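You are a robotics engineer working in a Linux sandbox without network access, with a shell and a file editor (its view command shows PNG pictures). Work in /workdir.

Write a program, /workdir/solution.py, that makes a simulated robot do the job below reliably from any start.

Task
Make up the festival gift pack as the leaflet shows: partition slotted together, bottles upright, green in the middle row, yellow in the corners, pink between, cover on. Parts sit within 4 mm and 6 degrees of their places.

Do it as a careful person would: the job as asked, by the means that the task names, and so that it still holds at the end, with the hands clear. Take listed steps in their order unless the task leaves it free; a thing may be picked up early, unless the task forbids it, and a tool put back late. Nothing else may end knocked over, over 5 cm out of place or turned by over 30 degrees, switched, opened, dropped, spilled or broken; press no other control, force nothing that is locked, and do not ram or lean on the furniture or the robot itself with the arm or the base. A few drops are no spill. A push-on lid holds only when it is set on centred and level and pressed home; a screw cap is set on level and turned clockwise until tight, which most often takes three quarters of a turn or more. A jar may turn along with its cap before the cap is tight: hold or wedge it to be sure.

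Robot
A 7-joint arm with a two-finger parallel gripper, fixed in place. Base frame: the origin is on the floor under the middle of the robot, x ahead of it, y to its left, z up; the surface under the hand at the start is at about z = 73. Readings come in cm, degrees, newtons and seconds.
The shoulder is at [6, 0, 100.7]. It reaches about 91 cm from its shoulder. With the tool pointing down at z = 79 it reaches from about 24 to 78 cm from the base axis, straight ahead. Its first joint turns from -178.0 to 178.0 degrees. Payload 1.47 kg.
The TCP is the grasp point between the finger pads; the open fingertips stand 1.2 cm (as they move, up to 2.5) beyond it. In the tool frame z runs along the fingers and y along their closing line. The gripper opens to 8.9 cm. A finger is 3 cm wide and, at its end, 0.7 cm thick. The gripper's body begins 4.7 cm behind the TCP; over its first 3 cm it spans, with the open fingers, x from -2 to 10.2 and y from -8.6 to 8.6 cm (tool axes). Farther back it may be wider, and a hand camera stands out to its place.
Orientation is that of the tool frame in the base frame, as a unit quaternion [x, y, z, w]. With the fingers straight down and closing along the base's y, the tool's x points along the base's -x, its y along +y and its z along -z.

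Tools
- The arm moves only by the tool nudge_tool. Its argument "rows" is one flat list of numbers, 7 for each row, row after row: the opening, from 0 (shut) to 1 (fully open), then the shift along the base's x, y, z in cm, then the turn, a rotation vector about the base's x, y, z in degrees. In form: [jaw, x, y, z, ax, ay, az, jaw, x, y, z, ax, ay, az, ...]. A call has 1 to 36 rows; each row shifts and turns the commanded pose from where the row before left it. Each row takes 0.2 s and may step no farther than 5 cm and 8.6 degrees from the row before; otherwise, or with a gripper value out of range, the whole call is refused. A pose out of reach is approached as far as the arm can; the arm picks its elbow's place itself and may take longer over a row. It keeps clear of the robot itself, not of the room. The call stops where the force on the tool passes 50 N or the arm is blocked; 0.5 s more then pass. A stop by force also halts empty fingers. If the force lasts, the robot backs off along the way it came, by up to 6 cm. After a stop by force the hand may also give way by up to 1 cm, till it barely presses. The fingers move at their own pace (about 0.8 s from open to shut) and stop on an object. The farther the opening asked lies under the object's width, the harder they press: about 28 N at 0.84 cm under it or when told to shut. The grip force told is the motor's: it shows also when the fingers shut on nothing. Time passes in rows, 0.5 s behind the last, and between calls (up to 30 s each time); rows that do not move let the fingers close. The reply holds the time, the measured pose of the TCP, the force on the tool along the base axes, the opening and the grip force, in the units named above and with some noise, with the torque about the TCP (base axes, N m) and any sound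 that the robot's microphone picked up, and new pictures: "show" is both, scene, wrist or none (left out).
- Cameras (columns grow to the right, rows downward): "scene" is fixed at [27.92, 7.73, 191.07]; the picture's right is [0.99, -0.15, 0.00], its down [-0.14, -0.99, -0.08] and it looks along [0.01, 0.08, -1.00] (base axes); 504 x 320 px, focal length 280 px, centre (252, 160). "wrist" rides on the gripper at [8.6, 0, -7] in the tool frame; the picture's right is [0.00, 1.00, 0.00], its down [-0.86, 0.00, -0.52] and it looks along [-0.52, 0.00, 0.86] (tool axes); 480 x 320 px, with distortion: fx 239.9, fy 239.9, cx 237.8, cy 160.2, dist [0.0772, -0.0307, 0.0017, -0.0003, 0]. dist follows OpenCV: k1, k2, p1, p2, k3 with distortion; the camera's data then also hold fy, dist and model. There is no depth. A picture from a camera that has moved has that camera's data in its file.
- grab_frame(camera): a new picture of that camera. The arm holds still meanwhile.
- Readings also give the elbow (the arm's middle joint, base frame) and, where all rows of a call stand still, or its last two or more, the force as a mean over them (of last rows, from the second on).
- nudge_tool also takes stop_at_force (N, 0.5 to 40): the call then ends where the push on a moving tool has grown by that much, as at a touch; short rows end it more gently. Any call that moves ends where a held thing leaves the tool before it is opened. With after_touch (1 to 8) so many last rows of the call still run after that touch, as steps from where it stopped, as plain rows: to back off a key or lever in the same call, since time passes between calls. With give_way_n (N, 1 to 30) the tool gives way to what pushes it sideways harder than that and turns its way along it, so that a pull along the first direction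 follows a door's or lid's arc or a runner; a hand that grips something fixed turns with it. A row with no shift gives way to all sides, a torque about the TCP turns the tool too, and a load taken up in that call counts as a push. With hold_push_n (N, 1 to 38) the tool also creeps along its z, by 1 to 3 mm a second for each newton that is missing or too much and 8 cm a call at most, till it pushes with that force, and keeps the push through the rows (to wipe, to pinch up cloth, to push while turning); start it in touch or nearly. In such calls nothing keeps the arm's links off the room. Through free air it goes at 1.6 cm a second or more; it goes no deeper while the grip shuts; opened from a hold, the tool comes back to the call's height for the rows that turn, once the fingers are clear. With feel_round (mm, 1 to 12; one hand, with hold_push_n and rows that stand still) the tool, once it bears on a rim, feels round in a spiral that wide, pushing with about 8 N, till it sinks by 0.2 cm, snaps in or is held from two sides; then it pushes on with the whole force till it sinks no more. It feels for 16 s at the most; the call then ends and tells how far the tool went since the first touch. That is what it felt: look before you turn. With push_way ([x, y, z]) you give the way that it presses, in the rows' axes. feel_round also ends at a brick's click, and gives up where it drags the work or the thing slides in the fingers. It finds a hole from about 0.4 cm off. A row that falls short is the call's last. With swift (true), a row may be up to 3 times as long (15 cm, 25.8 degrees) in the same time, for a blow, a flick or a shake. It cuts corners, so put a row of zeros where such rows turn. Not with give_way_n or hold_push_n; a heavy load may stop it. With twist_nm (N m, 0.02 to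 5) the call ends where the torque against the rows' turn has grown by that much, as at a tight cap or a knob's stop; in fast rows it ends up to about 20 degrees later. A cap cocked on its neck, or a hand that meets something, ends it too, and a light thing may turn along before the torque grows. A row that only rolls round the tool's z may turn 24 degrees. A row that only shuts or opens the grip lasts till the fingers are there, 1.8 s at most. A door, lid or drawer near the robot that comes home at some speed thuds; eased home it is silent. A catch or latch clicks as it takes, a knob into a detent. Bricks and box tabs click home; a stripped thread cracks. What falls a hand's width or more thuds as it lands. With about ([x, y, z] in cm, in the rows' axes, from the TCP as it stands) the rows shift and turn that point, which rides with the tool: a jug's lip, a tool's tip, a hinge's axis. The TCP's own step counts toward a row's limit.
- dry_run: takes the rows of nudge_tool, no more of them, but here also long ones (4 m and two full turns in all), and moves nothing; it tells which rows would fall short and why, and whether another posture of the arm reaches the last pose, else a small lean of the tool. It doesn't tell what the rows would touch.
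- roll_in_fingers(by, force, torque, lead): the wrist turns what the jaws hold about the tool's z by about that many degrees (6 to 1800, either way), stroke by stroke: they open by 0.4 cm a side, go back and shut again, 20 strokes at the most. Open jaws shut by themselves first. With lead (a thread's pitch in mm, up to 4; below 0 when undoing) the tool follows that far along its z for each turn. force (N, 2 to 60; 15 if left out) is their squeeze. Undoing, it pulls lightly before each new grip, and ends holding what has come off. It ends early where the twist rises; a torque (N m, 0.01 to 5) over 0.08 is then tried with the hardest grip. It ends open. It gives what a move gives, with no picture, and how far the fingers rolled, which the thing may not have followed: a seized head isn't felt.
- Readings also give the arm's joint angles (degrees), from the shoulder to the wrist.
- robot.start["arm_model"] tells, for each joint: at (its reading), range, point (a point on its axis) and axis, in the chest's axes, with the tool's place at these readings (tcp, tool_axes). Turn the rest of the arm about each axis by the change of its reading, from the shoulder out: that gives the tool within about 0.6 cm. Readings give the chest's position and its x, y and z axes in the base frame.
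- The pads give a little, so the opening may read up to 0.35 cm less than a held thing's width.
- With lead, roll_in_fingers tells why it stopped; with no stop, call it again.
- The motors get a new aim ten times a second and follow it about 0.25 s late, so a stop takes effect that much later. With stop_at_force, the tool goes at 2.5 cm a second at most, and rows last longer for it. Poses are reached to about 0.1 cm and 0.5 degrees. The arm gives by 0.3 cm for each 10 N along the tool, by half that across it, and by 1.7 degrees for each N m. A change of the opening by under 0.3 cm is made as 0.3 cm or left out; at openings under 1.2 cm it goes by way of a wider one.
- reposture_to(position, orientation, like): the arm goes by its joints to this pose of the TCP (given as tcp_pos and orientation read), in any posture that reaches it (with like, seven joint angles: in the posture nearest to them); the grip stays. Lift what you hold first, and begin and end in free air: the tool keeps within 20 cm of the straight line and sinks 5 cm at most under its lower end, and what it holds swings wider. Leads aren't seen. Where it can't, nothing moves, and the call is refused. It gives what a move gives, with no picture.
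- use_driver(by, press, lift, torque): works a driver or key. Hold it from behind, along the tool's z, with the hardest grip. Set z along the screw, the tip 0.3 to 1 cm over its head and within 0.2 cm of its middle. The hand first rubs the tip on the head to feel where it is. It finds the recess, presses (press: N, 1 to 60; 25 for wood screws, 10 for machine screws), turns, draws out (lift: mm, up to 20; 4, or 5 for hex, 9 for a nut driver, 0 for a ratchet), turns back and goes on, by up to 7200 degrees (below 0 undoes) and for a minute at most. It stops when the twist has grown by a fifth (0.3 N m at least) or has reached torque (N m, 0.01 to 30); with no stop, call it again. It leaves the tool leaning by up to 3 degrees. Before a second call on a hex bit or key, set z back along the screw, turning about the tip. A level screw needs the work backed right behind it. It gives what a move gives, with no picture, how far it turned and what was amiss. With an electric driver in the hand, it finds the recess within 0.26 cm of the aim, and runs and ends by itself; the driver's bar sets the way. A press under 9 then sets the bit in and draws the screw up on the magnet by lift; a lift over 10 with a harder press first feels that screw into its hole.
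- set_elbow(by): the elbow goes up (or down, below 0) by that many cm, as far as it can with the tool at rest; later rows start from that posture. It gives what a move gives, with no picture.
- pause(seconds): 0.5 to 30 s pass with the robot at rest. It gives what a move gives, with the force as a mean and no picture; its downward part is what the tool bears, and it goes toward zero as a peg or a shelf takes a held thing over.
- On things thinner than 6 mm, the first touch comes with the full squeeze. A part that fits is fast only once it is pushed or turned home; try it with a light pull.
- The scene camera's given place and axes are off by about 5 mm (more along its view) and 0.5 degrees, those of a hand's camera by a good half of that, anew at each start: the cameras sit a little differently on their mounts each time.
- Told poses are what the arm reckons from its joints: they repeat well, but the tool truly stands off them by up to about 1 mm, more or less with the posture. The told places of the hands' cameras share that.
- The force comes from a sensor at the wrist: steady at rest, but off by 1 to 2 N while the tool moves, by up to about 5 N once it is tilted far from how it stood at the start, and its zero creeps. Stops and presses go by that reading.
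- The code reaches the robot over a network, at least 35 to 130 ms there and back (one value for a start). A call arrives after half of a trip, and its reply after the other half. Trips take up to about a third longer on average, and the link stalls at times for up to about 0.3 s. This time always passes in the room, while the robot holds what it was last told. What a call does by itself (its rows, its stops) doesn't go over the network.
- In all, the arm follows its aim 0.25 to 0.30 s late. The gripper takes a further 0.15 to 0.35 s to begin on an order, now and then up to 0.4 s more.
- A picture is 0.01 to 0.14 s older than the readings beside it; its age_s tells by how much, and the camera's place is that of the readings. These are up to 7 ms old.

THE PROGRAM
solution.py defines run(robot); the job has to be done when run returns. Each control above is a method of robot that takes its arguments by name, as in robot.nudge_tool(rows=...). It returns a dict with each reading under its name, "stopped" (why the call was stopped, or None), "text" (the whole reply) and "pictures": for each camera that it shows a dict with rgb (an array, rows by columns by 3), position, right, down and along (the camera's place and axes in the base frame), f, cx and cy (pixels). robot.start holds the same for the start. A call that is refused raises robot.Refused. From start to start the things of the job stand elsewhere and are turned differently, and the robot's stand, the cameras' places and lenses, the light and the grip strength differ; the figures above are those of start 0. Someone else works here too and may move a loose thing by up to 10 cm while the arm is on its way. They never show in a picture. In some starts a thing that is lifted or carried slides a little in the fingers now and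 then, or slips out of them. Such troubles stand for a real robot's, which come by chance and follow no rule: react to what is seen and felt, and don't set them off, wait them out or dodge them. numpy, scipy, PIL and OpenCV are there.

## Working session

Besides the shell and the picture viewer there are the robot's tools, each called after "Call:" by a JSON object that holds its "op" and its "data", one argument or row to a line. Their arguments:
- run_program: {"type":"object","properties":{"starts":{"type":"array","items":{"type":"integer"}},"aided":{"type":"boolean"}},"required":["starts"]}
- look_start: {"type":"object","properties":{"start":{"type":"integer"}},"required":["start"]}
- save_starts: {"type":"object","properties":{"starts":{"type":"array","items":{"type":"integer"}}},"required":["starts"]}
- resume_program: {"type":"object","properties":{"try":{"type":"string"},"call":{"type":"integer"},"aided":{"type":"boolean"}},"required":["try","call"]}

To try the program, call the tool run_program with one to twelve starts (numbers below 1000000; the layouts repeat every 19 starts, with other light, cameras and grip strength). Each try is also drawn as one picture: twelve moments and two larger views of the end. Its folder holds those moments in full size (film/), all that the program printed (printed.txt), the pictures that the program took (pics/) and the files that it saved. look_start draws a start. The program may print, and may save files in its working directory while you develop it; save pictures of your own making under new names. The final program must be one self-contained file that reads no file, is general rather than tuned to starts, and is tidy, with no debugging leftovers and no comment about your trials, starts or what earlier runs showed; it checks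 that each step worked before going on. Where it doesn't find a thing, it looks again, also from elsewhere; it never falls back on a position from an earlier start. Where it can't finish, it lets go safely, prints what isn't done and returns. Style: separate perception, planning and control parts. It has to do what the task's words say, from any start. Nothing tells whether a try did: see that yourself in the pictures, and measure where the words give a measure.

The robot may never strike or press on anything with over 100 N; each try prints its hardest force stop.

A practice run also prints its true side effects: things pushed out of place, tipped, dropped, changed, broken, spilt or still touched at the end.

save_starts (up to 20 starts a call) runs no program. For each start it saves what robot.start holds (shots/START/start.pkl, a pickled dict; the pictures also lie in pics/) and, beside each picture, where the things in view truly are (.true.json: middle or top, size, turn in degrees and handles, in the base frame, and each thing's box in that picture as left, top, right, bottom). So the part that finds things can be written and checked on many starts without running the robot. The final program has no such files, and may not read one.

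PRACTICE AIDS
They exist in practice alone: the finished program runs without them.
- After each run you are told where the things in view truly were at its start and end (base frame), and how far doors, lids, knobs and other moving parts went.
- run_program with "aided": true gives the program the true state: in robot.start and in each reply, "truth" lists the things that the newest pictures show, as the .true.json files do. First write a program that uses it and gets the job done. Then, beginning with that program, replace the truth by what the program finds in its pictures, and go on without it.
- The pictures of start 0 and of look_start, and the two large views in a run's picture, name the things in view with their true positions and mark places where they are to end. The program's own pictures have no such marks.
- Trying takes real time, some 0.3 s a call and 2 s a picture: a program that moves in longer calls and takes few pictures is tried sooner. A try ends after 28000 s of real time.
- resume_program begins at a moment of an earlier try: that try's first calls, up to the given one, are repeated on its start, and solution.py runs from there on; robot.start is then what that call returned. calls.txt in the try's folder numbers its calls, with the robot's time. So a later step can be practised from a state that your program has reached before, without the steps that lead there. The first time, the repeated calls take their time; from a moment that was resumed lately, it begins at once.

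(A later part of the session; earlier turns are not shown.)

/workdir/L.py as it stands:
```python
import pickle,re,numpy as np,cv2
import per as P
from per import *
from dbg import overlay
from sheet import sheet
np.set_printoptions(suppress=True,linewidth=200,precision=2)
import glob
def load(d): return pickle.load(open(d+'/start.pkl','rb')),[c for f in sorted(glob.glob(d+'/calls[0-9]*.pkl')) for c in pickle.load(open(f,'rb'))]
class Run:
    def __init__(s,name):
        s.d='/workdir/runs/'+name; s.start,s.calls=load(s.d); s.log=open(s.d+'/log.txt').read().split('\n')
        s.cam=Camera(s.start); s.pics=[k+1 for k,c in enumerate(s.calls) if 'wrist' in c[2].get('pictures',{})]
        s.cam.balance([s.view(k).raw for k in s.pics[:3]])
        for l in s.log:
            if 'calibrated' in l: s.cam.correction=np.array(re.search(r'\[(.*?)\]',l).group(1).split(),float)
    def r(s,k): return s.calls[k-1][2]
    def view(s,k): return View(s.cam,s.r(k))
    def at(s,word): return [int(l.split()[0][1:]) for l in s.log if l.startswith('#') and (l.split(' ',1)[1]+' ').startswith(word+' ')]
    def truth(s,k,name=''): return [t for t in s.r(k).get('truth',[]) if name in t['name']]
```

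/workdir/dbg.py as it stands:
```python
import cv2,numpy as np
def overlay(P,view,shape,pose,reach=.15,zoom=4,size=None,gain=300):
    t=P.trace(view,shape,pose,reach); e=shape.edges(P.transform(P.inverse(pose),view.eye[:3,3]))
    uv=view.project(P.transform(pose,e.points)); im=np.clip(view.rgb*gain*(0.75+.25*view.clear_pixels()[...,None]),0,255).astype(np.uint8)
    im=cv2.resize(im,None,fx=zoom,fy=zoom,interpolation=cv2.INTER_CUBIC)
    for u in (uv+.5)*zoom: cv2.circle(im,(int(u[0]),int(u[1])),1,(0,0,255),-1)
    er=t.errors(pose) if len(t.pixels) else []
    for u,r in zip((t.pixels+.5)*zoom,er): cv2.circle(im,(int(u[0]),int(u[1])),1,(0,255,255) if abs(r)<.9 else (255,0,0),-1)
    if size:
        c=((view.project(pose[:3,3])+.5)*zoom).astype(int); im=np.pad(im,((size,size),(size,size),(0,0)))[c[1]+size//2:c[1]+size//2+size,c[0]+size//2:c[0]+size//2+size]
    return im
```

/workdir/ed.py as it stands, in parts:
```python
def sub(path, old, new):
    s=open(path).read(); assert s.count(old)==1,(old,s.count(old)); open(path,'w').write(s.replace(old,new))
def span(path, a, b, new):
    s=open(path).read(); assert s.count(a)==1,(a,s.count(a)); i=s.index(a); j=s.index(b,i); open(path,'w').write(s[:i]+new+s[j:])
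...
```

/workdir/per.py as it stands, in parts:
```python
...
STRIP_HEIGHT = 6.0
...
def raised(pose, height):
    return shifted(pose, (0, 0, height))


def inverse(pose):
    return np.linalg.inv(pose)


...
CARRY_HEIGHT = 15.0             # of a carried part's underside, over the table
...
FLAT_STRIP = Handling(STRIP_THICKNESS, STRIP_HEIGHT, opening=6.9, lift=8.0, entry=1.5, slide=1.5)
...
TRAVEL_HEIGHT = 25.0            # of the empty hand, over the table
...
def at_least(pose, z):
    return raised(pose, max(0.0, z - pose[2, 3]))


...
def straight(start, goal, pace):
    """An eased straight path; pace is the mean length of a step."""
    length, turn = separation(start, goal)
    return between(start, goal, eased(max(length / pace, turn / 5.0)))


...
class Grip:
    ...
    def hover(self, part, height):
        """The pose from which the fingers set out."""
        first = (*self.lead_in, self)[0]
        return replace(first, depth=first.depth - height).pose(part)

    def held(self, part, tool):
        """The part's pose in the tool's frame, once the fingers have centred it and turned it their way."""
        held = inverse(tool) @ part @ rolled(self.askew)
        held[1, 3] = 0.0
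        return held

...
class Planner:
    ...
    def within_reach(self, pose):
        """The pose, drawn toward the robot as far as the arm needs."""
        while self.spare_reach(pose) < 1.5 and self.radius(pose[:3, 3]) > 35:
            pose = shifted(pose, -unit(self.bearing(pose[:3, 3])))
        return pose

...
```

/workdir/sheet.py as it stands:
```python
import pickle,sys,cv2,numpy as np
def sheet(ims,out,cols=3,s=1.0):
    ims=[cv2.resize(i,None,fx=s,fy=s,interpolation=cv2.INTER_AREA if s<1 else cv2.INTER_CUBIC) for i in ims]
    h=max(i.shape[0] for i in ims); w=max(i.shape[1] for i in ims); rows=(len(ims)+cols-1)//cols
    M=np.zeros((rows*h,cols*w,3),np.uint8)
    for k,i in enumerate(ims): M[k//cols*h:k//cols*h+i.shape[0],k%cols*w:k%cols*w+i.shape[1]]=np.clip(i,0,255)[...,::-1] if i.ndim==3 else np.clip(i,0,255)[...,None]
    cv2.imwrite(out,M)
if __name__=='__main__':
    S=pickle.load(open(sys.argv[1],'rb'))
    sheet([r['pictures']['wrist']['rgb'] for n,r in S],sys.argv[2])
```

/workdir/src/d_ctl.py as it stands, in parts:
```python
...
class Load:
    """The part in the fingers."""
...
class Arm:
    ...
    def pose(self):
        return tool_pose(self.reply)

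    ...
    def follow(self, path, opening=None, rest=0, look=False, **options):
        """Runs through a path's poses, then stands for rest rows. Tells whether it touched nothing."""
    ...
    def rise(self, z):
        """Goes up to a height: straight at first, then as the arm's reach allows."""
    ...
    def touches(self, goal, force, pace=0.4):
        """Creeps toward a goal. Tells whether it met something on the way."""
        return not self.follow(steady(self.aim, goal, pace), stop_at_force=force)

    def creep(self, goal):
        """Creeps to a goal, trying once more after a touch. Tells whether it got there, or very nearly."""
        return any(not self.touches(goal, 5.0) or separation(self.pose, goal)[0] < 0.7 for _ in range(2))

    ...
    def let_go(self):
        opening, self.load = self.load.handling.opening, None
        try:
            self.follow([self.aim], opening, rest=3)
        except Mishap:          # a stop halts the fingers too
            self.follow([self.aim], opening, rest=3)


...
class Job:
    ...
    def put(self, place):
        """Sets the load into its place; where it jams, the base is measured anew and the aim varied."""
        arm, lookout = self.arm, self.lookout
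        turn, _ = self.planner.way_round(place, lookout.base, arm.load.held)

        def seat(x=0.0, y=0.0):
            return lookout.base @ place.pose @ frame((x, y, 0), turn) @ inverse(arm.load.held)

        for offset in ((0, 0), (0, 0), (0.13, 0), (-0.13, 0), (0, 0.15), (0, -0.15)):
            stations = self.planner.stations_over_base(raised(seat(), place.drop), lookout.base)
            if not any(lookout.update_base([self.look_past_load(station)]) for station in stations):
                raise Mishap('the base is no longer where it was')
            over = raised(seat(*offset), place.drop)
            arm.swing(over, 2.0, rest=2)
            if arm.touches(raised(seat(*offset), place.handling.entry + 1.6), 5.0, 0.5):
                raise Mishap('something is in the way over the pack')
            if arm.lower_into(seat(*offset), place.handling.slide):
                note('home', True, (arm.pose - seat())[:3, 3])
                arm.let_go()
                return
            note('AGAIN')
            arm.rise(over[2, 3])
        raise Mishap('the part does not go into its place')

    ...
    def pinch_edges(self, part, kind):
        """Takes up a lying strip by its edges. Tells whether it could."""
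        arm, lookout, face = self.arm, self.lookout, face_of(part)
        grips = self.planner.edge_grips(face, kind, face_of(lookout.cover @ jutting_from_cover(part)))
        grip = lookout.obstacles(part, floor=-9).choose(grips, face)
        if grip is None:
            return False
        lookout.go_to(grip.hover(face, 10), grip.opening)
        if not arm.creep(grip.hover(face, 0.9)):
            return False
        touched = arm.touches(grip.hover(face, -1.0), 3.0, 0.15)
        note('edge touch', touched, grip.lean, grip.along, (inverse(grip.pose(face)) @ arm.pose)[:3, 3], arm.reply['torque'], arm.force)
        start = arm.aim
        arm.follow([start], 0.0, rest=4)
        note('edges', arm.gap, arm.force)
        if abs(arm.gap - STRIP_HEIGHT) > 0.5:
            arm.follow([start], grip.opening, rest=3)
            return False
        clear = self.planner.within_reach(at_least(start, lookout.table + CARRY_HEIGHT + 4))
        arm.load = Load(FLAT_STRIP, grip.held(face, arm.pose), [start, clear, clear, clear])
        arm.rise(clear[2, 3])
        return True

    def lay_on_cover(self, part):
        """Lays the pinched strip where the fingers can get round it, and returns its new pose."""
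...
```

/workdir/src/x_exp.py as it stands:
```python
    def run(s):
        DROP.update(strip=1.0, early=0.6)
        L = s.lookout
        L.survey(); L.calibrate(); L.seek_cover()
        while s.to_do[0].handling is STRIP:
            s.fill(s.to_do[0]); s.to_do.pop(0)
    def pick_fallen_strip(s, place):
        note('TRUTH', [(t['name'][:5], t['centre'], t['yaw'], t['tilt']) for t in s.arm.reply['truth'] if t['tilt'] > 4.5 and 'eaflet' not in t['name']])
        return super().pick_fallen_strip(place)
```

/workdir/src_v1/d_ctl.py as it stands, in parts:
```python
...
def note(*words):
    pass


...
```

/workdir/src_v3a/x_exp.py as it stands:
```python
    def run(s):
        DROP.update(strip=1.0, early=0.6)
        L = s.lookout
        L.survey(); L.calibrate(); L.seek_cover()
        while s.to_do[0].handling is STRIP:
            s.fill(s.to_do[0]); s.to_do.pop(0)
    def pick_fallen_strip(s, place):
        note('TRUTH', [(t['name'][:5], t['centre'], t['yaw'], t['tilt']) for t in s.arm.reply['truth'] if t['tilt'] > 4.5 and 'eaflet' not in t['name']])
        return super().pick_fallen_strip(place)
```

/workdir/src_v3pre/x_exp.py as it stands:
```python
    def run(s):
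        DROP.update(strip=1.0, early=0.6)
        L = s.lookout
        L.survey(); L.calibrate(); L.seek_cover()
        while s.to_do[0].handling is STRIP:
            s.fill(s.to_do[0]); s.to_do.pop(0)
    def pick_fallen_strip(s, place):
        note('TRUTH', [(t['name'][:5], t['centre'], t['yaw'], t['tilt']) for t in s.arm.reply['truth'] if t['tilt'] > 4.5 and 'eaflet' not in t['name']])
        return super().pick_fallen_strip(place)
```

```bash
cd /workdir; cat src/b_stray.py
```

```text
# =============================================================================
# Perception: finding a strip that has fallen, whichever way it lies
# =============================================================================
def likeness(colour, other, scale=0.4):
    return 1 / (1 + ((colour - other) ** 2).sum(-1) / scale ** 2)


class CardMap:
    """A view's colours, and how much each of its pixels looks like the strips' card."""

    def __init__(self, view):
        image = cv2.GaussianBlur(view.rgb, (0, 0), 0.7)
        red, green, blue = np.moveaxis(cv2.blur(image, (3, 3)) + 0.01, -1, 0)
        card = np.clip(1.8 - np.hypot((green / red - 0.865) / 0.04, (blue / red - 0.67) / 0.09), 0, 1)
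        self.view, self.eye = view, view.eye[:3, 3]
        self.layers = np.dstack([np.log(image + 0.03), card, view.clear_pixels()]).astype(np.float32)

    def at(self, points):
        """The colour at each point of a table of points, how like card it is, and whether it is in sight."""
        parts = np.array_split(self.view.project(points).astype(np.float32), len(points) // 30000 + 1)
        values = np.vstack([cv2.remap(self.layers, uv, None, cv2.INTER_LINEAR) for uv in parts])
        return values[..., :3], values[..., 3] * values[..., 4], values[..., 4]

    def borders(self, inside, outside, own=None):
        """For pairs of points, how clearly the first is on card, of a strip's own colour, and the second off it."""
        (colour, card, _), (other, _, seen) = self.at(inside), self.at(outside)
        return card * seen * (1 - likeness(colour, other, 0.15)) * (1 if own is None else likeness(colour, own))

    def segments(self):
        """The straight edges beside card, as pairs of lines of sight."""
        red, _, blue, _, _ = np.moveaxis(self.layers, -1, 0)
        images = [np.clip(image, 0, 255).astype(np.uint8) for image in (255 + 110 * red, 50 + 300 * (red - blue))]
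        ends = np.vstack([cv2.createLineSegmentDetector().detect(image)[0] for image in images]).reshape(-1, 2, 2)
        near = cv2.dilate(self.layers[..., 3], np.ones((5, 5), np.uint8)) * self.layers[..., 4]
        return self.view.rays(ends[(np.linalg.norm(ends[:, 0] - ends[:, 1], axis=1) > 16) & (sample(near, ends.mean(1)) > 0.5)])


def line_scores(maps, lines):
    """How well the views bear out that card ends at each of some lines in space."""
    along = lines[:, 1] - lines[:, 0]
    points = lines[:, :1] + np.linspace(0.1, 0.9, 6)[:, None] * along[:, None]
    scores = []
    for seen in maps:
        aside = 0.15 * normalised(np.cross(along, lines[:, 0] - seen.eye))[:, None]
        scores.append(np.max([seen.borders(points - side * aside, points + side * aside).mean(1) for side in (1, -1)], 0))
    return np.sort(scores, 0)[1:].mean(0)


def card_lines(maps, table):
    """The straight edges of card over the table, as pairs of points."""
    segments = [seen.segments() for seen in maps]
    planes = np.vstack([np.c_[np.cross(rays[:, 0], rays[:, 1]), -np.cross(rays[:, 0], rays[:, 1]) @ seen.eye]
                        for seen, rays in zip(maps, segments)])
    best = []
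    for seen, rays in ((seen, rays) for seen, own in zip(maps, segments) for rays in own):
        lines = seen.eye - (planes @ np.r_[seen.eye, 1] / (rays @ planes[:, :3].T + 1e-12)).T[..., None] * rays
        along = lines[:, 1] - lines[:, 0]
        length = np.linalg.norm(along, axis=1)
        lines = lines[(np.abs(lines[..., 2] - table - 6) < 6.5).all(1) & (length < 21.5) & (np.abs(along[:, 2]) < 0.6 * length)]
        if len(lines):
            scores = line_scores(maps, lines)
            best.append((scores.max() * np.linalg.norm(rays[0] - rays[1]) ** 0.5, lines[scores.argmax()]))
    kept = []
    for _, line in sorted(best, key=lambda entry: -entry[0]):
        if all(np.linalg.norm(np.cross(line - a, normalised(b - a)), axis=1).max() > 0.45 for a, b in kept):
            kept.append(line)
    return kept[:80]


def strips_along(line, kind, table):
    """All poses of a strip over the table that have the line on one of their long edges."""
    along = normalised(line[1] - line[0])
    across = normalised(np.cross([0, 0, 1], along))
    pose = frame(line.mean(0), turn=Rotation.from_matrix(np.column_stack([along, across, np.cross(along, across)])))
    room = max(0.0, STRIP_LENGTH[kind] - np.linalg.norm(line[1] - line[0])) / 2 + 0.3
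    moves = small_moves(np.array([(x, 0, 0, roll, 0, 0) for x in np.arange(-room, room, 0.35) for roll in range(-120, 121, 12)]))
    poses = np.vstack([pose @ moves, pose @ moves @ frame((0, 0, STRIP_HEIGHT))])
    return poses[np.minimum(poses[:, 2, 3], poses[:, 2, 3] - STRIP_HEIGHT * poses[:, 2, 2]) > table - 0.5]


def face_outline(kind):
    """Points round a strip's face with their outward normals, as groups: top, bottom, ends and slots."""
    half, slots = STRIP_LENGTH[kind] / 2, STRIP_SLOTS[kind]
    xs = [x for x in np.linspace(0.8 - half, half - 0.8, 10) if all(abs(x - slot) > 0.6 for slot, _ in slots)]
    groups = [[((x, 0, 3 * side), (0, 0, side)) for x in xs] for side in (1, -1)]
    groups.append([((side * half, 0, z), (side, 0, 0)) for side in (1, -1) for z in (-2, -0.7, 0.7, 2)])
    groups.append([((x - side * 0.23, 0, z + dz), (side, 0, 0)) for x, z in slots for side in (1, -1) for dz in (-0.9, 0, 0.9)])
    return [(np.array(group)[:, 0] - [0, 0, STRIP_HEIGHT / 2], np.array(group)[:, 1]) for group in groups]


def strip_scores(maps, kind, poses, margin):
    """How well the views bear out each pose: a plain face of card that ends within a margin of the outline."""
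    axes, scores = poses[:, :3, :3].transpose(0, 2, 1), []
    outline = face_outline(kind)
    within = np.vstack([outline[0][0] - [0, 0, depth] for depth in (0.7, 2.0, 3.3)])
    for seen in maps:
        facing = np.sign(((seen.eye - poses[:, :3, 3]) * axes[:, 1]).sum(1, keepdims=True))
        face = (poses[:, :3, 3] + facing * axes[:, 1] * STRIP_THICKNESS / 2)[:, None]
        colour, card, _ = seen.at(face + within @ axes)
        own = np.median(colour, 1, keepdims=True)
        groups = [seen.borders(*(face + (points + side * margin * normals) @ axes for side in (-1, 1)), own).mean(1)
                  for points, normals in outline]
        scores.append(np.sqrt(groups).mean(0) ** 2 * (card * likeness(colour, own)).mean(1))
    return np.sort(scores, 0)[-3:].mean(0)


def polish_strip(maps, kind, pose):
    """The best pose near a guess, by a random search that narrows down, as (score, pose)."""
    middle, random = frame((0, 0, -STRIP_HEIGHT / 2)), np.random.default_rng(0)
    mean, spread = np.zeros(6), np.diag([0.4, 0.4, 0.4, 10, 2.5, 2.5]) ** 2
    for margin in np.linspace(0.35, 0.18, 8):
        moves = random.multivariate_normal(mean, spread, 250)
        best = moves[np.argsort(strip_scores(maps, kind, pose @ middle @ small_moves(moves) @ inverse(middle), margin))[-20:]]
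        mean, spread = best.mean(0), 0.3 * spread + 0.8 * np.cov(best.T)
    pose = pose @ middle @ small_move(mean) @ inverse(middle)
    return strip_scores(maps, kind, pose[None], 0.25)[0], pose


def find_fallen_strips(views, kind, table):
    """The likeliest poses of a strip in several views, as (score, pose), best first."""
    maps = [CardMap(view) for view in views]
    candidates = []
    for line in card_lines(maps, table):
        poses = strips_along(line, kind, table)
        if len(poses):
            scores = strip_scores(maps, kind, poses, 0.3)
            candidates += [(scores[k], poses[k]) for k in scores.argsort()[-50:]]
    if not candidates:
        return []
    (scores, poses), found = map(np.array, zip(*candidates)), []
    middles = poses[:, :3, 3] - poses[:, :3, 2] * STRIP_HEIGHT / 2
    for _ in range(10):
        best = scores.argmax()
        found.append(polish_strip(maps, kind, poses[best]))
        scores[(np.linalg.norm(middles - middles[best], axis=1) < 1.5) & (poses[:, :3, 2] @ poses[best, :3, 2] > 0.8)] = 0
    return sorted(found, key=lambda entry: -entry[0])


def measure_strip(views, kind, guess):
    """The exact pose of a fallen strip, or None. One that is more or less upright shows its upper edge best."""
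    score, pose = polish_strip([CardMap(view) for view in views], kind, guess)
    edge = fit(views, StripShape(kind), pose, (0, 0.2, 0.3, 0, 1, 1), (0.3, 0.15))
    note('measured', score, roll_of(pose), transform(pose, (0, 0, -3)), pose, edge)
    if abs(roll_of(pose)) < 60 and edge.holds(0.4 if score > 0.4 else 0.55) and score > 0.15:
        ends = fit(views, StripShape(kind), edge.pose, (0.3, 0, 0, 0, 0, 0), (0.3, 0.15))
        note('ends', ends, (inverse(edge.pose) @ ends.pose)[0, 3])
        return ends.pose if ends.holds() else edge.pose
    return pose if score > 0.4 else None


def sort_rack(views, rack):
    """The strips that stand properly in the rack and those that stand askew, each as (kind, pose)."""
    standing, askew = [], []
    for kind, pose in find_strips(views[0], rack, (6, 6), 6):
        found = fit(views, StripShape(kind), pose, (0, 0.3, 0.5, 0, 2, 2), (0.5, 0.3, 0.15))
        note('rack', kind, found)
        level = abs(found.pose[2, 3] - rack[2, 3]) < 0.35 and tilt_of(found.pose) < 2.0
        (standing if found.holds() and level else askew).append((kind, found.pose))
    return standing, askew


def shares_edge(pose, other):
    """Whether either long edge of a strip lies on the upper edge of another."""
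    ends = transform(inverse(other) @ pose, [[(x, 0, z) for x in (-6, 6)] for z in (0, -STRIP_HEIGHT)])
    return bool((np.linalg.norm(ends[..., 1:], axis=2) < 0.5).all(1).any())
```

```bash
cd /workdir; cat > t60.py <<'E'
from L import *
R=Run('027_start12')
for k in (219,220,221,222,223):
    n,a,r=R.calls[k-1]
    print(k,n,{x:y for x,y in a.items() if x!='rows'}, np.array(a.get('rows',[0]*7)).reshape(-1,7)[:,1:4].sum(0), np.array(a.get('rows',[0]*7)).reshape(-1,7)[[0,-1],0]*8.88)
    print(r['text'])
print([t for t in R.r(R.pics[-1])['truth']][:3])
E
python t60.py | cut -c1-420; grep -n "" runs/027_start12/log.txt | sed -n '/#221/,+8p' | cut -c1-250 | head -20
```

```text
219 nudge_tool {} [  1.57   3.68 -12.96] [6.9 6.9]
time_s: 597.2
tcp_pos: [32.9, 62.85, 85.18]
orientation: [-0.366, 0.929, -0.056, 0.011]
wrist_force: [-0.2, -1.0, -0.4]
mean force: [-0.22, -0.65, -0.44]
torque: [0.15, -0.04, 0.01]
finger_gap: 6.88
gripper_force: 0.0
joint angles: [66.6, 56.7, 4.4, 49.7, -9.1, 77.8, -151.7]
elbow: [16.51, 25.3, 112.39]
joints allow a turn about the tool's z of: [340.0, -30.0]
chest position: [-0.02, -0.01, 100.69]
chest axes: [[1.0, 0.0, 0.0], [0.0, 1.0, 0.0], [0.0, 0.0, 1.0]]
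220 nudge_tool {'stop_at_force': 5.0} [ 0.53 -0.85 -9.04] [6.9 6.9]
time_s: 602.5
tcp_pos: [33.36, 61.89, 76.21]
orientation: [-0.366, 0.929, -0.056, 0.011]
wrist_force: [-0.4, -0.6, -0.5]
torque: [0.1, -0.06, 0.0]
finger_gap: 6.88
gripper_force: 0.0
joint angles: [66.3, 59.7, 2.9, 59.0, -8.6, 65.3, -151.4]
elbow: [17.0, 25.69, 110.89]
joints allow a turn about the tool's z of: [350.0, -30.0]
chest position: [-0.02, -0.01, 100.69]
chest axes: [[1.0, 0.0, 0.0], [0.0, 1.0, 0.0], [0.0, 0.0, 1.0]]
221 nudge_tool {'stop_at_force': 3.0} [ 0.11 -0.18 -1.89] [6.9 6.9]
time_s: 604.7
tcp_pos: [33.41, 61.91, 75.34]
orientation: [-0.366, 0.929, -0.056, 0.011]
wrist_force: [-0.2, -1.2, 0.6]
torque: [0.14, -0.04, 0.01]
finger_gap: 6.88
gripper_force: 0.1
joint angles: [66.1, 60.5, 2.9, 59.1, -8.7, 64.4, -151.3]
elbow: [17.11, 25.78, 110.61]
joints allow a turn about the tool's z of: [350.0, -30.0]
chest position: [-0.02, -0.01, 100.69]
chest axes: [[1.0, 0.0, 0.0], [0.0, 1.0, 0.0], [0.0, 0.0, 1.0]]
stopped in row 8: the force on the tool changed by as much as was asked; the commanded pose now lies on the row's line, as far along as the tool got
222 nudge_tool {} [0. 0. 0.] [0. 0.]
time_s: 607.3
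tcp_pos: [33.27, 62.0, 75.7]
orientation: [-0.368, 0.928, -0.05, 0.013]
wrist_force: [-1.3, 1.0, 3.8]
mean force: [-1.08, 0.64, 2.66]
torque: [0.15, 0.01, -0.01]
finger_gap: 0.0
gripper_force: 22.7
joint angles: [66.0, 59.7, 3.2, 60.0, -8.7, 63.8, -151.5]
elbow: [17.1, 25.69, 110.9]
joints allow a turn about the tool's z of: [350.0, -30.0]
chest position: [-0.03, -0.01, 100.69]
chest axes: [[1.0, 0.0, 0.0001], [0.0, 1.0, 0.0], [-0.0001, 0.0, 1.0]]
223 nudge_tool {} [ 0.14 -0.09 -0.36] [6.9 6.9]
time_s: 608.8
tcp_pos: [33.54, 61.71, 75.05]
orientation: [-0.369, 0.928, -0.052, 0.011]
wrist_force: [0.4, -1.2, 1.4]
mean force: [0.09, -1.77, 3.96]
torque: [0.11, 0.02, 0.01]
finger_gap: 7.04
gripper_force: 0.1
joint angles: [65.7, 60.0, 3.2, 60.6, -8.8, 63.1, -151.7]
elbow: [17.19, 25.62, 110.8]
joints allow a turn about the tool's z of: [350.0, -30.0]
chest position: [-0.02, -0.01, 100.69]
chest axes: [[1.0, 0.0, 0.0], [0.0, 1.0, 0.0001], [0.0, -0.0001, 1.0]]
[{'name': 'gift pack base', 'centre': [35.8, 46.7, 76.0], 'size': [23.1, 17.8, 6.0], 'yaw': -162.0, 'tilt': 0, 'foot_top_z': [73.0, 79.0]}, {'name': 'gift pack cover', 'centre': [15.3, 78.7, 79.5], 'size': [22.9, 17.6, 11.5], 'yaw': -47.0, 'tilt': 0, 'foot_top_z': [73.8, 85.3]}, {'name': 'long partition strip', 'centre': [35.0, 49.3, 76.8], 'size': [20.7, 0.3, 6.0], 'yaw': -162.0, 'tilt': 0, 'foot_top_z': [73.8, 79.8
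111:#221 edge touch True 0 3.78 [ 0.04  0.02 -0.11] (0.14 -0.04 0.01) [-0.2 -1.2  0.6]
112:#222 resync 0.40
113:#222 edges 0.00 [-1.08  0.64  2.66]
114:#223 resync 0.38
115:#223 SLIDE [4.38 1.03 0.  ] Grip(turn=0, lean=8, depth=-0.8, opening=0.0, along=np.float64(0.0), aside=0.0, askew=0.0, lead_in=())
116:#228 MISHAP the fingers had no room round the fallen strip
117:#232 base [[35.62 46.72 79.13] yaw 17.8 tilt 0.0 sup 0.88 n 399 sd [0.01 0.   0.   0.   0.   0.04]]
118:#232 inspect long 0.11 [0.   0.08 0.22] 0.11
119:#236 base [[35.63 46.71 79.13] yaw 17.8 tilt 0.0 sup 0.95 n 419 sd [0.01 0.   0.   0.   0.   0.04]]
```

```bash
cd /workdir; grep -n "stop=[a-zA-Z]" runs/027*/log.txt | grep -v "dropped on purpose" | cut -c1-330 | head -30; grep -l "50 N" runs/027*/log.txt; cat runs/027_start12/printed.txt | head -30; ls runs/027_start12
```

```text
runs/027_start12/log.txt:131:   #264 t=734.5 [45.15, 65.5, 76.07] gap 0.0 stop=stopped in row 1: the held thing left the tool; the commande []
runs/027_start12/log.txt:133:   #265 t=735.5 [45.11, 65.46, 79.5] gap 0.0 stop=stopped in row 3: the held thing left the tool; the commande []
runs/027_start3/log.txt:45:   #90 t=231.6 [14.84, 66.46, 94.52] gap 0.61 stop=stopped in row 11: the held thing left the tool; the command []
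runs/027_start6/log.txt:131:   #276 t=741.2 [35.65, 65.17, 75.85] gap 0.0 stop=stopped in row 1: the force on the tool passed its limit at  []
runs/027_start6/log.txt:133:   #277 t=742.3 [35.65, 65.12, 79.4] gap 0.0 stop=stopped in row 3: the held thing left the tool; the commande []
runs/027_start6/log.txt
long strip: the part slipped out of the fingers
long strip: the part slipped out of the fingers
long strip: the fingers had no room round the fallen strip
long strip: the fingers had no room round the fallen strip
long strip: the fingers had no room round the fallen strip
long strip: the fingers had no room round the fallen strip
long strip: the arm was stopped: stopped in row 1: the held thing left the tool; the commanded pose is now the measured one
Stopped: the arm was stopped: stopped in row 3: the held thing left the tool; the commanded pose is now the measured one.
Not put in place: long strip, short strip, short strip, short strip, green bottle, green bottle, green bottle, green bottle, pink bottle, pink bottle, pink bottle, pink bottle, yellow bottle, yellow bottle, yellow bottle, yellow bottle, cover
calls.txt
calls00.pkl
calls01.pkl
calls02.pkl
film
film.png
log.txt
pics
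printed.txt
solution.py
start.pkl
```

```bash
cd /workdir; cat > t60.py <<'E'
from L import *
for name,ks in (('027_start6',(274,275,276,277)),('027_start12',(263,264,265))):
  R=Run(name)
  for k in ks:
    n,a,r=R.calls[k-1]
    print(k,n,{x:y for x,y in a.items() if x!='rows'}, np.array(a.get('rows',[0]*7)).reshape(-1,7)[:,1:4].sum(0), np.array(a.get('rows',[0]*7)).reshape(-1,7)[[0,-1],0]*8.88)
    print('   ',r['tcp_pos'],r['wrist_force'],r['finger_gap'],r['stopped'])
E
python t60.py | cut -c1-420; sed -n 124,134p runs/027_start6/log.txt | cut -c1-250
```

```text
274 nudge_tool {'stop_at_force': 5.0} [ 0.38 -0.31 -9.09] [6.9 6.9]
    [35.61, 65.09, 76.07] [-0.5, -0.3, -0.3] 6.87 None
275 nudge_tool {'stop_at_force': 3.0} [ 0.08 -0.06 -1.9 ] [6.9 6.9]
    [35.61, 65.11, 75.25] [0.3, 0.0, 0.8] 6.87 stopped in row 9: the force on the tool changed by as much as was asked; the commanded pose now lies on the row's line, as far along as the tool got
276 nudge_tool {} [0. 0. 0.] [0. 0.]
    [35.65, 65.17, 75.85] [-0.6, 0.2, 1.6] 0.0 stopped in row 1: the force on the tool passed its limit at 50 N (the readings are from after the stop); the commanded pose is now the measured one
277 nudge_tool {} [-0.83 -1.82 22.25] [0. 0.]
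    [35.65, 65.12, 79.4] [-0.3, 0.2, -0.6] 0.0 stopped in row 3: the held thing left the tool; the commanded pose is now the measured one
263 nudge_tool {'stop_at_force': 3.0} [ 0.05 -0.14 -1.89] [6.9 6.9]
    [45.18, 65.43, 75.61] [-0.3, -1.2, 0.6] 6.88 stopped in row 6: the force on the tool changed by as much as was asked; the commanded pose now lies on the row's line, as far along as the tool got
264 nudge_tool {} [0. 0. 0.] [0. 0.]
    [45.15, 65.5, 76.07] [-0.6, -0.6, 0.7] 0.0 stopped in row 1: the held thing left the tool; the commanded pose is now the measured one
265 nudge_tool {} [-1.03 -1.72 22.06] [0. 0.]
    [45.11, 65.46, 79.5] [-0.2, -0.6, -0.5] 0.0 stopped in row 3: the held thing left the tool; the commanded pose is now the measured one
#263 rack short [[ 1.28 51.83 79.73] yaw -43.5 tilt 0.2 sup 0.79 n 310 sd [0.   0.01 0.01 0.   0.17 0.07]]
#263 rack short [[ 4.54 55.08 79.72] yaw -43.5 tilt 0.1 sup 1.00 n 383 sd [0.   0.   0.01 0.   0.14 0.06]]
#263 rack short [[ 2.95 53.42 79.73] yaw -43.5 tilt 0.0 sup 0.98 n 369 sd [0.   0.01 0.01 0.   0.15 0.06]]
#263 standing 1 short short short
#263 fallen (<[28.78 61.56 73.15] yaw 51.8 tilt 85.5>)
#270 measured 0.68 -93.10 [30.73 59.6  72.99] <[28.53 61.63 72.82] yaw -129.0 tilt 86.9> [[28.54 61.62 73.17] yaw -157.0 tilt 86.9 sup 0.34 n 178 sd [0.   0.03 0.01 0.   0.08 0.27]]
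#275 edge touch True 8 7.56 [ 0.14 -0.03  0.1 ] (0.02 0.02 0.01) [0.3 0.  0.8]
   #276 t=741.2 [35.65, 65.17, 75.85] gap 0.0 stop=stopped in row 1: the force on the tool passed its limit at  []
#276 MISHAP the arm was stopped: stopped in row 1: the force on the tool passed its limit at 50 N (the readings are from after the stop); the commanded pose is now the measured one
   #277 t=742.3 [35.65, 65.12, 79.4] gap 0.0 stop=stopped in row 3: the held thing left the tool; the commande []
```

```bash
cd /workdir; cat > p1.py <<'E'
from ed import *
span(D,"        if not arm.creep(grip.hover(face, 0.9)):","        clear = self.planner.within_reach(at_least(start, lookout.table + CARRY_HEIGHT + 4))",
'''        if not arm.creep(grip.hover(face, 0.9)):
            return False
        bearing = {}
        if arm.touches(grip.hover(face, -1.2), 3.0, 0.15):      # the fingertips have to stay on the table as they close
            bearing = {'hold_push_n': 4.0}
            arm.follow([arm.aim], rest=8, **bearing)
        note('edge touch', bearing, grip.lean, grip.along, (inverse(grip.pose(face)) @ arm.pose)[:3, 3], arm.force)
        arm.follow([arm.aim], STRIP_HEIGHT - 0.8, rest=5, **bearing)
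        note('edges', arm.gap, arm.force, (inverse(grip.pose(face)) @ arm.pose)[:3, 3])
        start = arm.aim
        if abs(arm.gap - STRIP_HEIGHT) > 0.5:
            arm.follow([raised(start, 1.0)], grip.opening, rest=3)
            return False
        arm.follow(straight(start, raised(start, 1.5), 0.4))
        arm.opening = 0.0
''')
sub(D,'''            arm.let_go()
        arm.rise(self.lookout.table + TRAVEL_HEIGHT)
''','''            arm.let_go()
        for _ in range(3):
            with contextlib.suppress(Mishap):
                arm.rise(self.lookout.table + TRAVEL_HEIGHT)
''')
sub(D,'''        arm.follow(straight(start, raised(start, 1.5), 0.4))
        arm.opening = 0.0
        clear = self.planner.within_reach(at_least(start, lookout.table + CARRY_HEIGHT + 4))
        arm.load = Load(FLAT_STRIP, grip.held(face, arm.pose), [start, clear, clear, clear])
''','''        clear = self.planner.within_reach(at_least(start, lookout.table + CARRY_HEIGHT + 4))
        arm.load = Load(FLAT_STRIP, grip.held(face, arm.pose), [start, clear, clear, clear])
        arm.follow(straight(start, raised(start, 1.5), 0.4))
        arm.opening = 0.0
''')
E
python p1.py; sed -n '/def pinch_edges/,/def lay_on_cover/p' src/d_ctl.py; ./build.sh drop 1 src/x_exp.py
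```

```text
    def pinch_edges(self, part, kind):
        """Takes up a lying strip by its edges. Tells whether it could."""
        arm, lookout, face = self.arm, self.lookout, face_of(part)
        grips = self.planner.edge_grips(face, kind, face_of(lookout.cover @ jutting_from_cover(part)))
        grip = lookout.obstacles(part, floor=-9).choose(grips, face)
        if grip is None:
            return False
        lookout.go_to(grip.hover(face, 10), grip.opening)
        if not arm.creep(grip.hover(face, 0.9)):
            return False
        bearing = {}
        if arm.touches(grip.hover(face, -1.2), 3.0, 0.15):      # the fingertips have to stay on the table as they close
            bearing = {'hold_push_n': 4.0}
            arm.follow([arm.aim], rest=8, **bearing)
        note('edge touch', bearing, grip.lean, grip.along, (inverse(grip.pose(face)) @ arm.pose)[:3, 3], arm.force)
        arm.follow([arm.aim], STRIP_HEIGHT - 0.8, rest=5, **bearing)
        note('edges', arm.gap, arm.force, (inverse(grip.pose(face)) @ arm.pose)[:3, 3])
        start = arm.aim
        if abs(arm.gap - STRIP_HEIGHT) > 0.5:
            arm.follow([raised(start, 1.0)], grip.opening, rest=3)
            return False
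        clear = self.planner.within_reach(at_least(start, lookout.table + CARRY_HEIGHT + 4))
        arm.load = Load(FLAT_STRIP, grip.held(face, arm.pose), [start, clear, clear, clear])
        arm.follow(straight(start, raised(start, 1.5), 0.4))
        arm.opening = 0.0
        arm.rise(clear[2, 3])
        return True

    def lay_on_cover(self, part):
```

Call:
{"op": "run_program", "data": {
  "starts": [1,6,11,12],
  "aided": true
}}

```text
start 1: the program ran to its end; ended at 854 s after 345 calls; force stops 0; side effects: none; picture: runs/028_start1/film.png
truly, at the start (base frame, cm): gift pack base middle [30.6, 48.5, 76.0], turned -130.0 degrees; gift pack cover middle [13.9, 79.0, 79.5], turned -44.0 degrees; long partition strip middle [4.9, 69.5, 76.8], turned -44.0 degrees; long partition strip middle [6.5, 71.2, 76.8], turned -44.0 degrees; short partition strip middle [0.1, 64.5, 76.8], turned -44.0 degrees; short partition strip middle [1.7, 66.2, 76.8], turned -44.0 degrees; short partition strip middle [3.3, 67.9, 76.8], turned -44.0 degrees; mango sherbet bottle middle [45.9, 14.9, 80.0], turned 66.0 degrees; rose sherbet bottle middle [52.5, 8.5, 80.0], turned -124.0 degrees; rose sherbet bottle middle [56.8, 13.4, 80.0], turned 39.0 degrees; mango sherbet bottle middle [51.8, 19.7, 80.0], turned 48.0 degrees; khus sherbet bottle middle [40.9, 21.2, 80.0], turned 12.0 degrees; khus sherbet bottle middle [46.8, 25.9, 80.0], turned 57.0 degrees; khus sherbet bottle middle [52.8, 30.6, 80.0], turned 39.0 degrees; khus sherbet bottle middle [58.7, 35.4, 80.0], turned 21.0 degrees; mango sherbet bottle middle [57.8, 24.4, 80.0], turned 30.0 degrees
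truly, at the end (base frame, cm): gift pack base middle [30.5, 48.5, 76.0], turned -130.0 degrees; gift pack cover middle [13.4, 78.3, 79.5], turned -44.0 degrees; long partition strip middle [28.4, 50.2, 76.8], turned -130.0 degrees; long partition strip middle [32.5, 46.8, 76.8], turned -130.0 degrees; short partition strip middle [30.4, 48.6, 76.8], turned -40.0 degrees; short partition strip middle [33.9, 52.6, 76.8], turned -40.0 degrees; short partition strip middle [27.0, 44.5, 76.8], turned -40.0 degrees; mango sherbet bottle middle [45.9, 14.9, 80.0], turned 66.0 degrees; rose sherbet bottle middle [52.5, 8.5, 80.0], turned -124.0 degrees; rose sherbet bottle middle [56.8, 13.4, 80.0], turned 39.0 degrees; mango sherbet bottle middle [51.8, 19.7, 80.0], turned 48.0 degrees; khus sherbet bottle middle [40.9, 21.2, 80.0], turned 12.0 degrees; khus sherbet bottle middle [46.8, 25.9, 80.0], turned 57.0 degrees; khus sherbet bottle middle [52.8, 30.6, 80.0], turned 39.0 degrees; khus sherbet bottle middle [58.7, 35.4, 80.0], turned 21.0 degrees; mango sherbet bottle middle [57.8, 24.4, 80.0], turned 30.0 degrees
long strip: the part slipped out of the fingers
long strip: the part slipped out of the fingers
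short strip: the part slipped out of the fingers
short strip: the fingers met something on their way down
short strip: the part slipped out of the fingers
short strip: the part slipped out of the fingers
The gift pack is made up.

start 6: the program ran to its end; ended at 481 s after 183 calls; force stops 0; side effects: none; picture: runs/028_start6/film.png
truly, at the start (base frame, cm): gift pack base middle [33.3, 37.3, 76.0], turned 41.0 degrees; gift pack cover middle [15.6, 65.8, 79.5], turned -45.0 degrees; long partition strip middle [6.3, 56.6, 76.8], turned -45.0 degrees; long partition strip middle [7.9, 58.2, 76.8], turned -45.0 degrees; short partition strip middle [1.4, 51.7, 76.8], turned -45.0 degrees; short partition strip middle [3.0, 53.3, 76.8], turned -45.0 degrees; short partition strip middle [4.7, 55.0, 76.8], turned -45.0 degrees; mango sherbet bottle middle [47.6, 6.8, 80.0], turned 74.0 degrees; rose sherbet bottle middle [53.9, -0.4, 80.0], turned 155.0 degrees; rose sherbet bottle middle [58.6, 7.0, 80.0], turned 47.0 degrees; mango sherbet bottle middle [52.7, 12.4, 80.0], turned 56.0 degrees; khus sherbet bottle middle [41.7, 12.2, 80.0], turned 20.0 degrees; khus sherbet bottle middle [46.8, 17.8, 80.0], turned 65.0 degrees; khus sherbet bottle middle [51.9, 23.4, 80.0], turned 47.0 degrees; khus sherbet bottle middle [57.1, 29.0, 80.0], turned 29.0 degrees; mango sherbet bottle middle [57.8, 18.0, 80.0], turned 38.0 degrees
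truly, at the end (base frame, cm): gift pack base middle [33.3, 37.3, 76.0], turned 41.0 degrees; gift pack cover middle [12.2, 68.4, 79.5], turned -45.0 degrees; long partition strip middle [31.6, 39.4, 76.8], turned -139.0 degrees; long partition strip middle [23.8, 49.1, 73.1], turned -133.0 degrees; short partition strip middle [0.9, 51.3, 76.8], turned -45.0 degrees; short partition strip middle [2.6, 52.9, 76.8], turned -45.0 degrees; short partition strip middle [4.2, 54.5, 76.8], turned -45.0 degrees; mango sherbet bottle middle [47.6, 6.8, 80.0], turned 74.0 degrees; rose sherbet bottle middle [53.9, -0.4, 80.0], turned 155.0 degrees; rose sherbet bottle middle [58.6, 7.0, 80.0], turned 47.0 degrees; mango sherbet bottle middle [52.7, 12.4, 80.0], turned 56.0 degrees; khus sherbet bottle middle [41.7, 12.2, 80.0], turned 20.0 degrees; khus sherbet bottle middle [46.8, 17.8, 80.0], turned 65.0 degrees; khus sherbet bottle middle [51.9, 23.4, 80.0], turned 47.0 degrees; khus sherbet bottle middle [57.1, 29.0, 80.0], turned 29.0 degrees; mango sherbet bottle middle [57.8, 18.0, 80.0], turned 38.0 degrees
long strip: the part slipped out of the fingers
long strip: the part slipped out of the fingers
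long strip: the fingers had no room round the fallen strip
long strip: the fingers had no room round the fallen strip
Stopped: a strip has fallen where the fingers cannot get round it.
Not put in place: long strip, short strip, short strip, short strip, green bottle, green bottle, green bottle, green bottle, pink bottle, pink bottle, pink bottle, pink bottle, yellow bottle, yellow bottle, yellow bottle, yellow bottle, cover

start 11: the program ran to its end; ended at 1063 s after 383 calls; force stops 0; side effects: none; picture: runs/028_start11/film.png
truly, at the start (base frame, cm): gift pack base middle [34.8, 30.1, 76.0], turned 4.0 degrees; gift pack cover middle [22.2, 59.7, 79.5], turned -43.0 degrees; long partition strip middle [13.2, 50.1, 76.8], turned -43.0 degrees; long partition strip middle [14.8, 51.8, 76.8], turned -43.0 degrees; short partition strip middle [8.5, 45.1, 76.8], turned -43.0 degrees; short partition strip middle [10.1, 46.8, 76.8], turned -43.0 degrees; short partition strip middle [11.7, 48.5, 76.8], turned -43.0 degrees; mango sherbet bottle middle [55.1, -2.1, 80.0], turned -60.0 degrees; rose sherbet bottle middle [64.1, -8.8, 80.0], turned 49.0 degrees; rose sherbet bottle middle [68.3, -2.2, 80.0], turned 46.0 degrees; mango sherbet bottle middle [62.6, 3.4, 80.0], turned 55.0 degrees; khus sherbet bottle middle [50.1, 3.1, 80.0], turned 121.0 degrees; khus sherbet bottle middle [56.9, 9.0, 80.0], turned 64.0 degrees; khus sherbet bottle middle [62.2, 14.4, 80.0], turned 46.0 degrees; khus sherbet bottle middle [67.5, 19.8, 80.0], turned 28.0 degrees; mango sherbet bottle middle [67.9, 8.8, 80.0], turned 37.0 degrees
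truly, at the end (base frame, cm): gift pack base middle [34.8, 30.1, 76.0], turned 4.0 degrees; gift pack cover middle [18.6, 63.1, 79.5], turned -43.0 degrees; long partition strip middle [17.4, 48.6, 78.4], turned -43.0 degrees; long partition strip middle [15.4, 52.5, 78.4], turned -43.0 degrees; short partition strip middle [8.6, 45.1, 76.8], turned -43.0 degrees; short partition strip middle [10.2, 46.8, 76.8], turned -43.0 degrees; short partition strip middle [11.7, 48.5, 76.8], turned -43.0 degrees; mango sherbet bottle middle [55.1, -2.1, 80.0], turned -60.0 degrees; rose sherbet bottle middle [64.1, -8.8, 80.0], turned 49.0 degrees; rose sherbet bottle middle [68.3, -2.2, 80.0], turned 46.0 degrees; mango sherbet bottle middle [62.6, 3.4, 80.0], turned 55.0 degrees; khus sherbet bottle middle [50.1, 3.1, 80.0], turned 121.0 degrees; khus sherbet bottle middle [56.9, 9.0, 80.0], turned 64.0 degrees; khus sherbet bottle middle [62.2, 14.4, 80.0], turned 46.0 degrees; khus sherbet bottle middle [67.5, 19.8, 80.0], turned 28.0 degrees; mango sherbet bottle middle [67.9, 8.8, 80.0], turned 37.0 degrees
long strip: the part slipped out of the fingers
long strip: the fingers had no room round the fallen strip
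long strip: the part does not sit right in the fingers
long strip: no long strip stands free in the rack
long strip: no long strip stands free in the rack
long strip: no long strip stands free in the rack
long strip: no long strip stands free in the rack
long strip: the strip is no longer where it was
Stopped: the long strip could not be put in its place.
Not put in place: long strip, long strip, short strip, short strip, short strip, green bottle, green bottle, green bottle, green bottle, pink bottle, pink bottle, pink bottle, pink bottle, yellow bottle, yellow bottle, yellow bottle, yellow bottle, cover

start 12: the program ran to its end; ended at 947 s after 339 calls; force stops 0; side effects: none; picture: runs/028_start12/film.png
truly, at the start (base frame, cm): gift pack base middle [35.6, 47.2, 76.0], turned -163.0 degrees; gift pack cover middle [21.2, 74.5, 79.5], turned -50.0 degrees; long partition strip middle [11.2, 66.1, 76.8], turned -50.0 degrees; long partition strip middle [13.0, 67.5, 76.8], turned -50.0 degrees; short partition strip middle [5.9, 61.6, 76.8], turned -50.0 degrees; short partition strip middle [7.7, 63.1, 76.8], turned -50.0 degrees; short partition strip middle [9.4, 64.6, 76.8], turned -50.0 degrees; mango sherbet bottle middle [45.9, 17.7, 80.0], turned 81.0 degrees; rose sherbet bottle middle [52.4, 10.6, 80.0], turned -129.0 degrees; rose sherbet bottle middle [58.4, 17.2, 80.0], turned 38.0 degrees; mango sherbet bottle middle [53.5, 23.5, 80.0], turned 47.0 degrees; khus sherbet bottle middle [42.6, 25.1, 80.0], turned 11.0 degrees; khus sherbet bottle middle [48.6, 29.8, 80.0], turned 56.0 degrees; khus sherbet bottle middle [54.6, 34.5, 80.0], turned 38.0 degrees; khus sherbet bottle middle [60.6, 39.1, 80.0], turned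 20.0 degrees; mango sherbet bottle middle [59.5, 28.2, 80.0], turned 29.0 degrees
truly, at the end (base frame, cm): gift pack base middle [35.6, 47.2, 76.0], turned -163.0 degrees; gift pack cover middle [18.1, 78.3, 79.5], turned -50.0 degrees; long partition strip middle [34.9, 49.7, 76.8], turned -163.0 degrees; long partition strip middle [44.9, 66.8, 73.1], turned -147.0 degrees; short partition strip middle [5.9, 61.6, 76.8], turned -50.0 degrees; short partition strip middle [7.7, 63.1, 76.8], turned -50.0 degrees; short partition strip middle [9.4, 64.6, 76.8], turned -50.0 degrees; mango sherbet bottle middle [45.9, 17.7, 80.0], turned 81.0 degrees; rose sherbet bottle middle [52.4, 10.6, 80.0], turned -129.0 degrees; rose sherbet bottle middle [58.4, 17.2, 80.0], turned 38.0 degrees; mango sherbet bottle middle [53.5, 23.5, 80.0], turned 47.0 degrees; khus sherbet bottle middle [42.6, 25.1, 80.0], turned 11.0 degrees; khus sherbet bottle middle [48.6, 29.8, 80.0], turned 56.0 degrees; khus sherbet bottle middle [54.6, 34.5, 80.0], turned 38.0 degrees; khus sherbet bottle middle [60.6, 39.1, 80.0], turned 20.0 degrees; mango sherbet bottle middle [59.5, 28.2, 80.0], turned 29.0 degrees
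long strip: the part slipped out of the fingers
long strip: the part slipped out of the fingers
long strip: the fingers had no room round the fallen strip
long strip: the fingers had no room round the fallen strip
long strip: the arm fell short of its aim
long strip: the fingers had no room round the fallen strip
long strip: the arm fell short of its aim
long strip: the arm fell short of its aim
long strip: the arm fell short of its aim
Stopped: the long strip could not be put in its place.
Not put in place: long strip, short strip, short strip, short strip, green bottle, green bottle, green bottle, green bottle, pink bottle, pink bottle, pink bottle, pink bottle, yellow bottle, yellow bottle, yellow bottle, yellow bottle, cover
```

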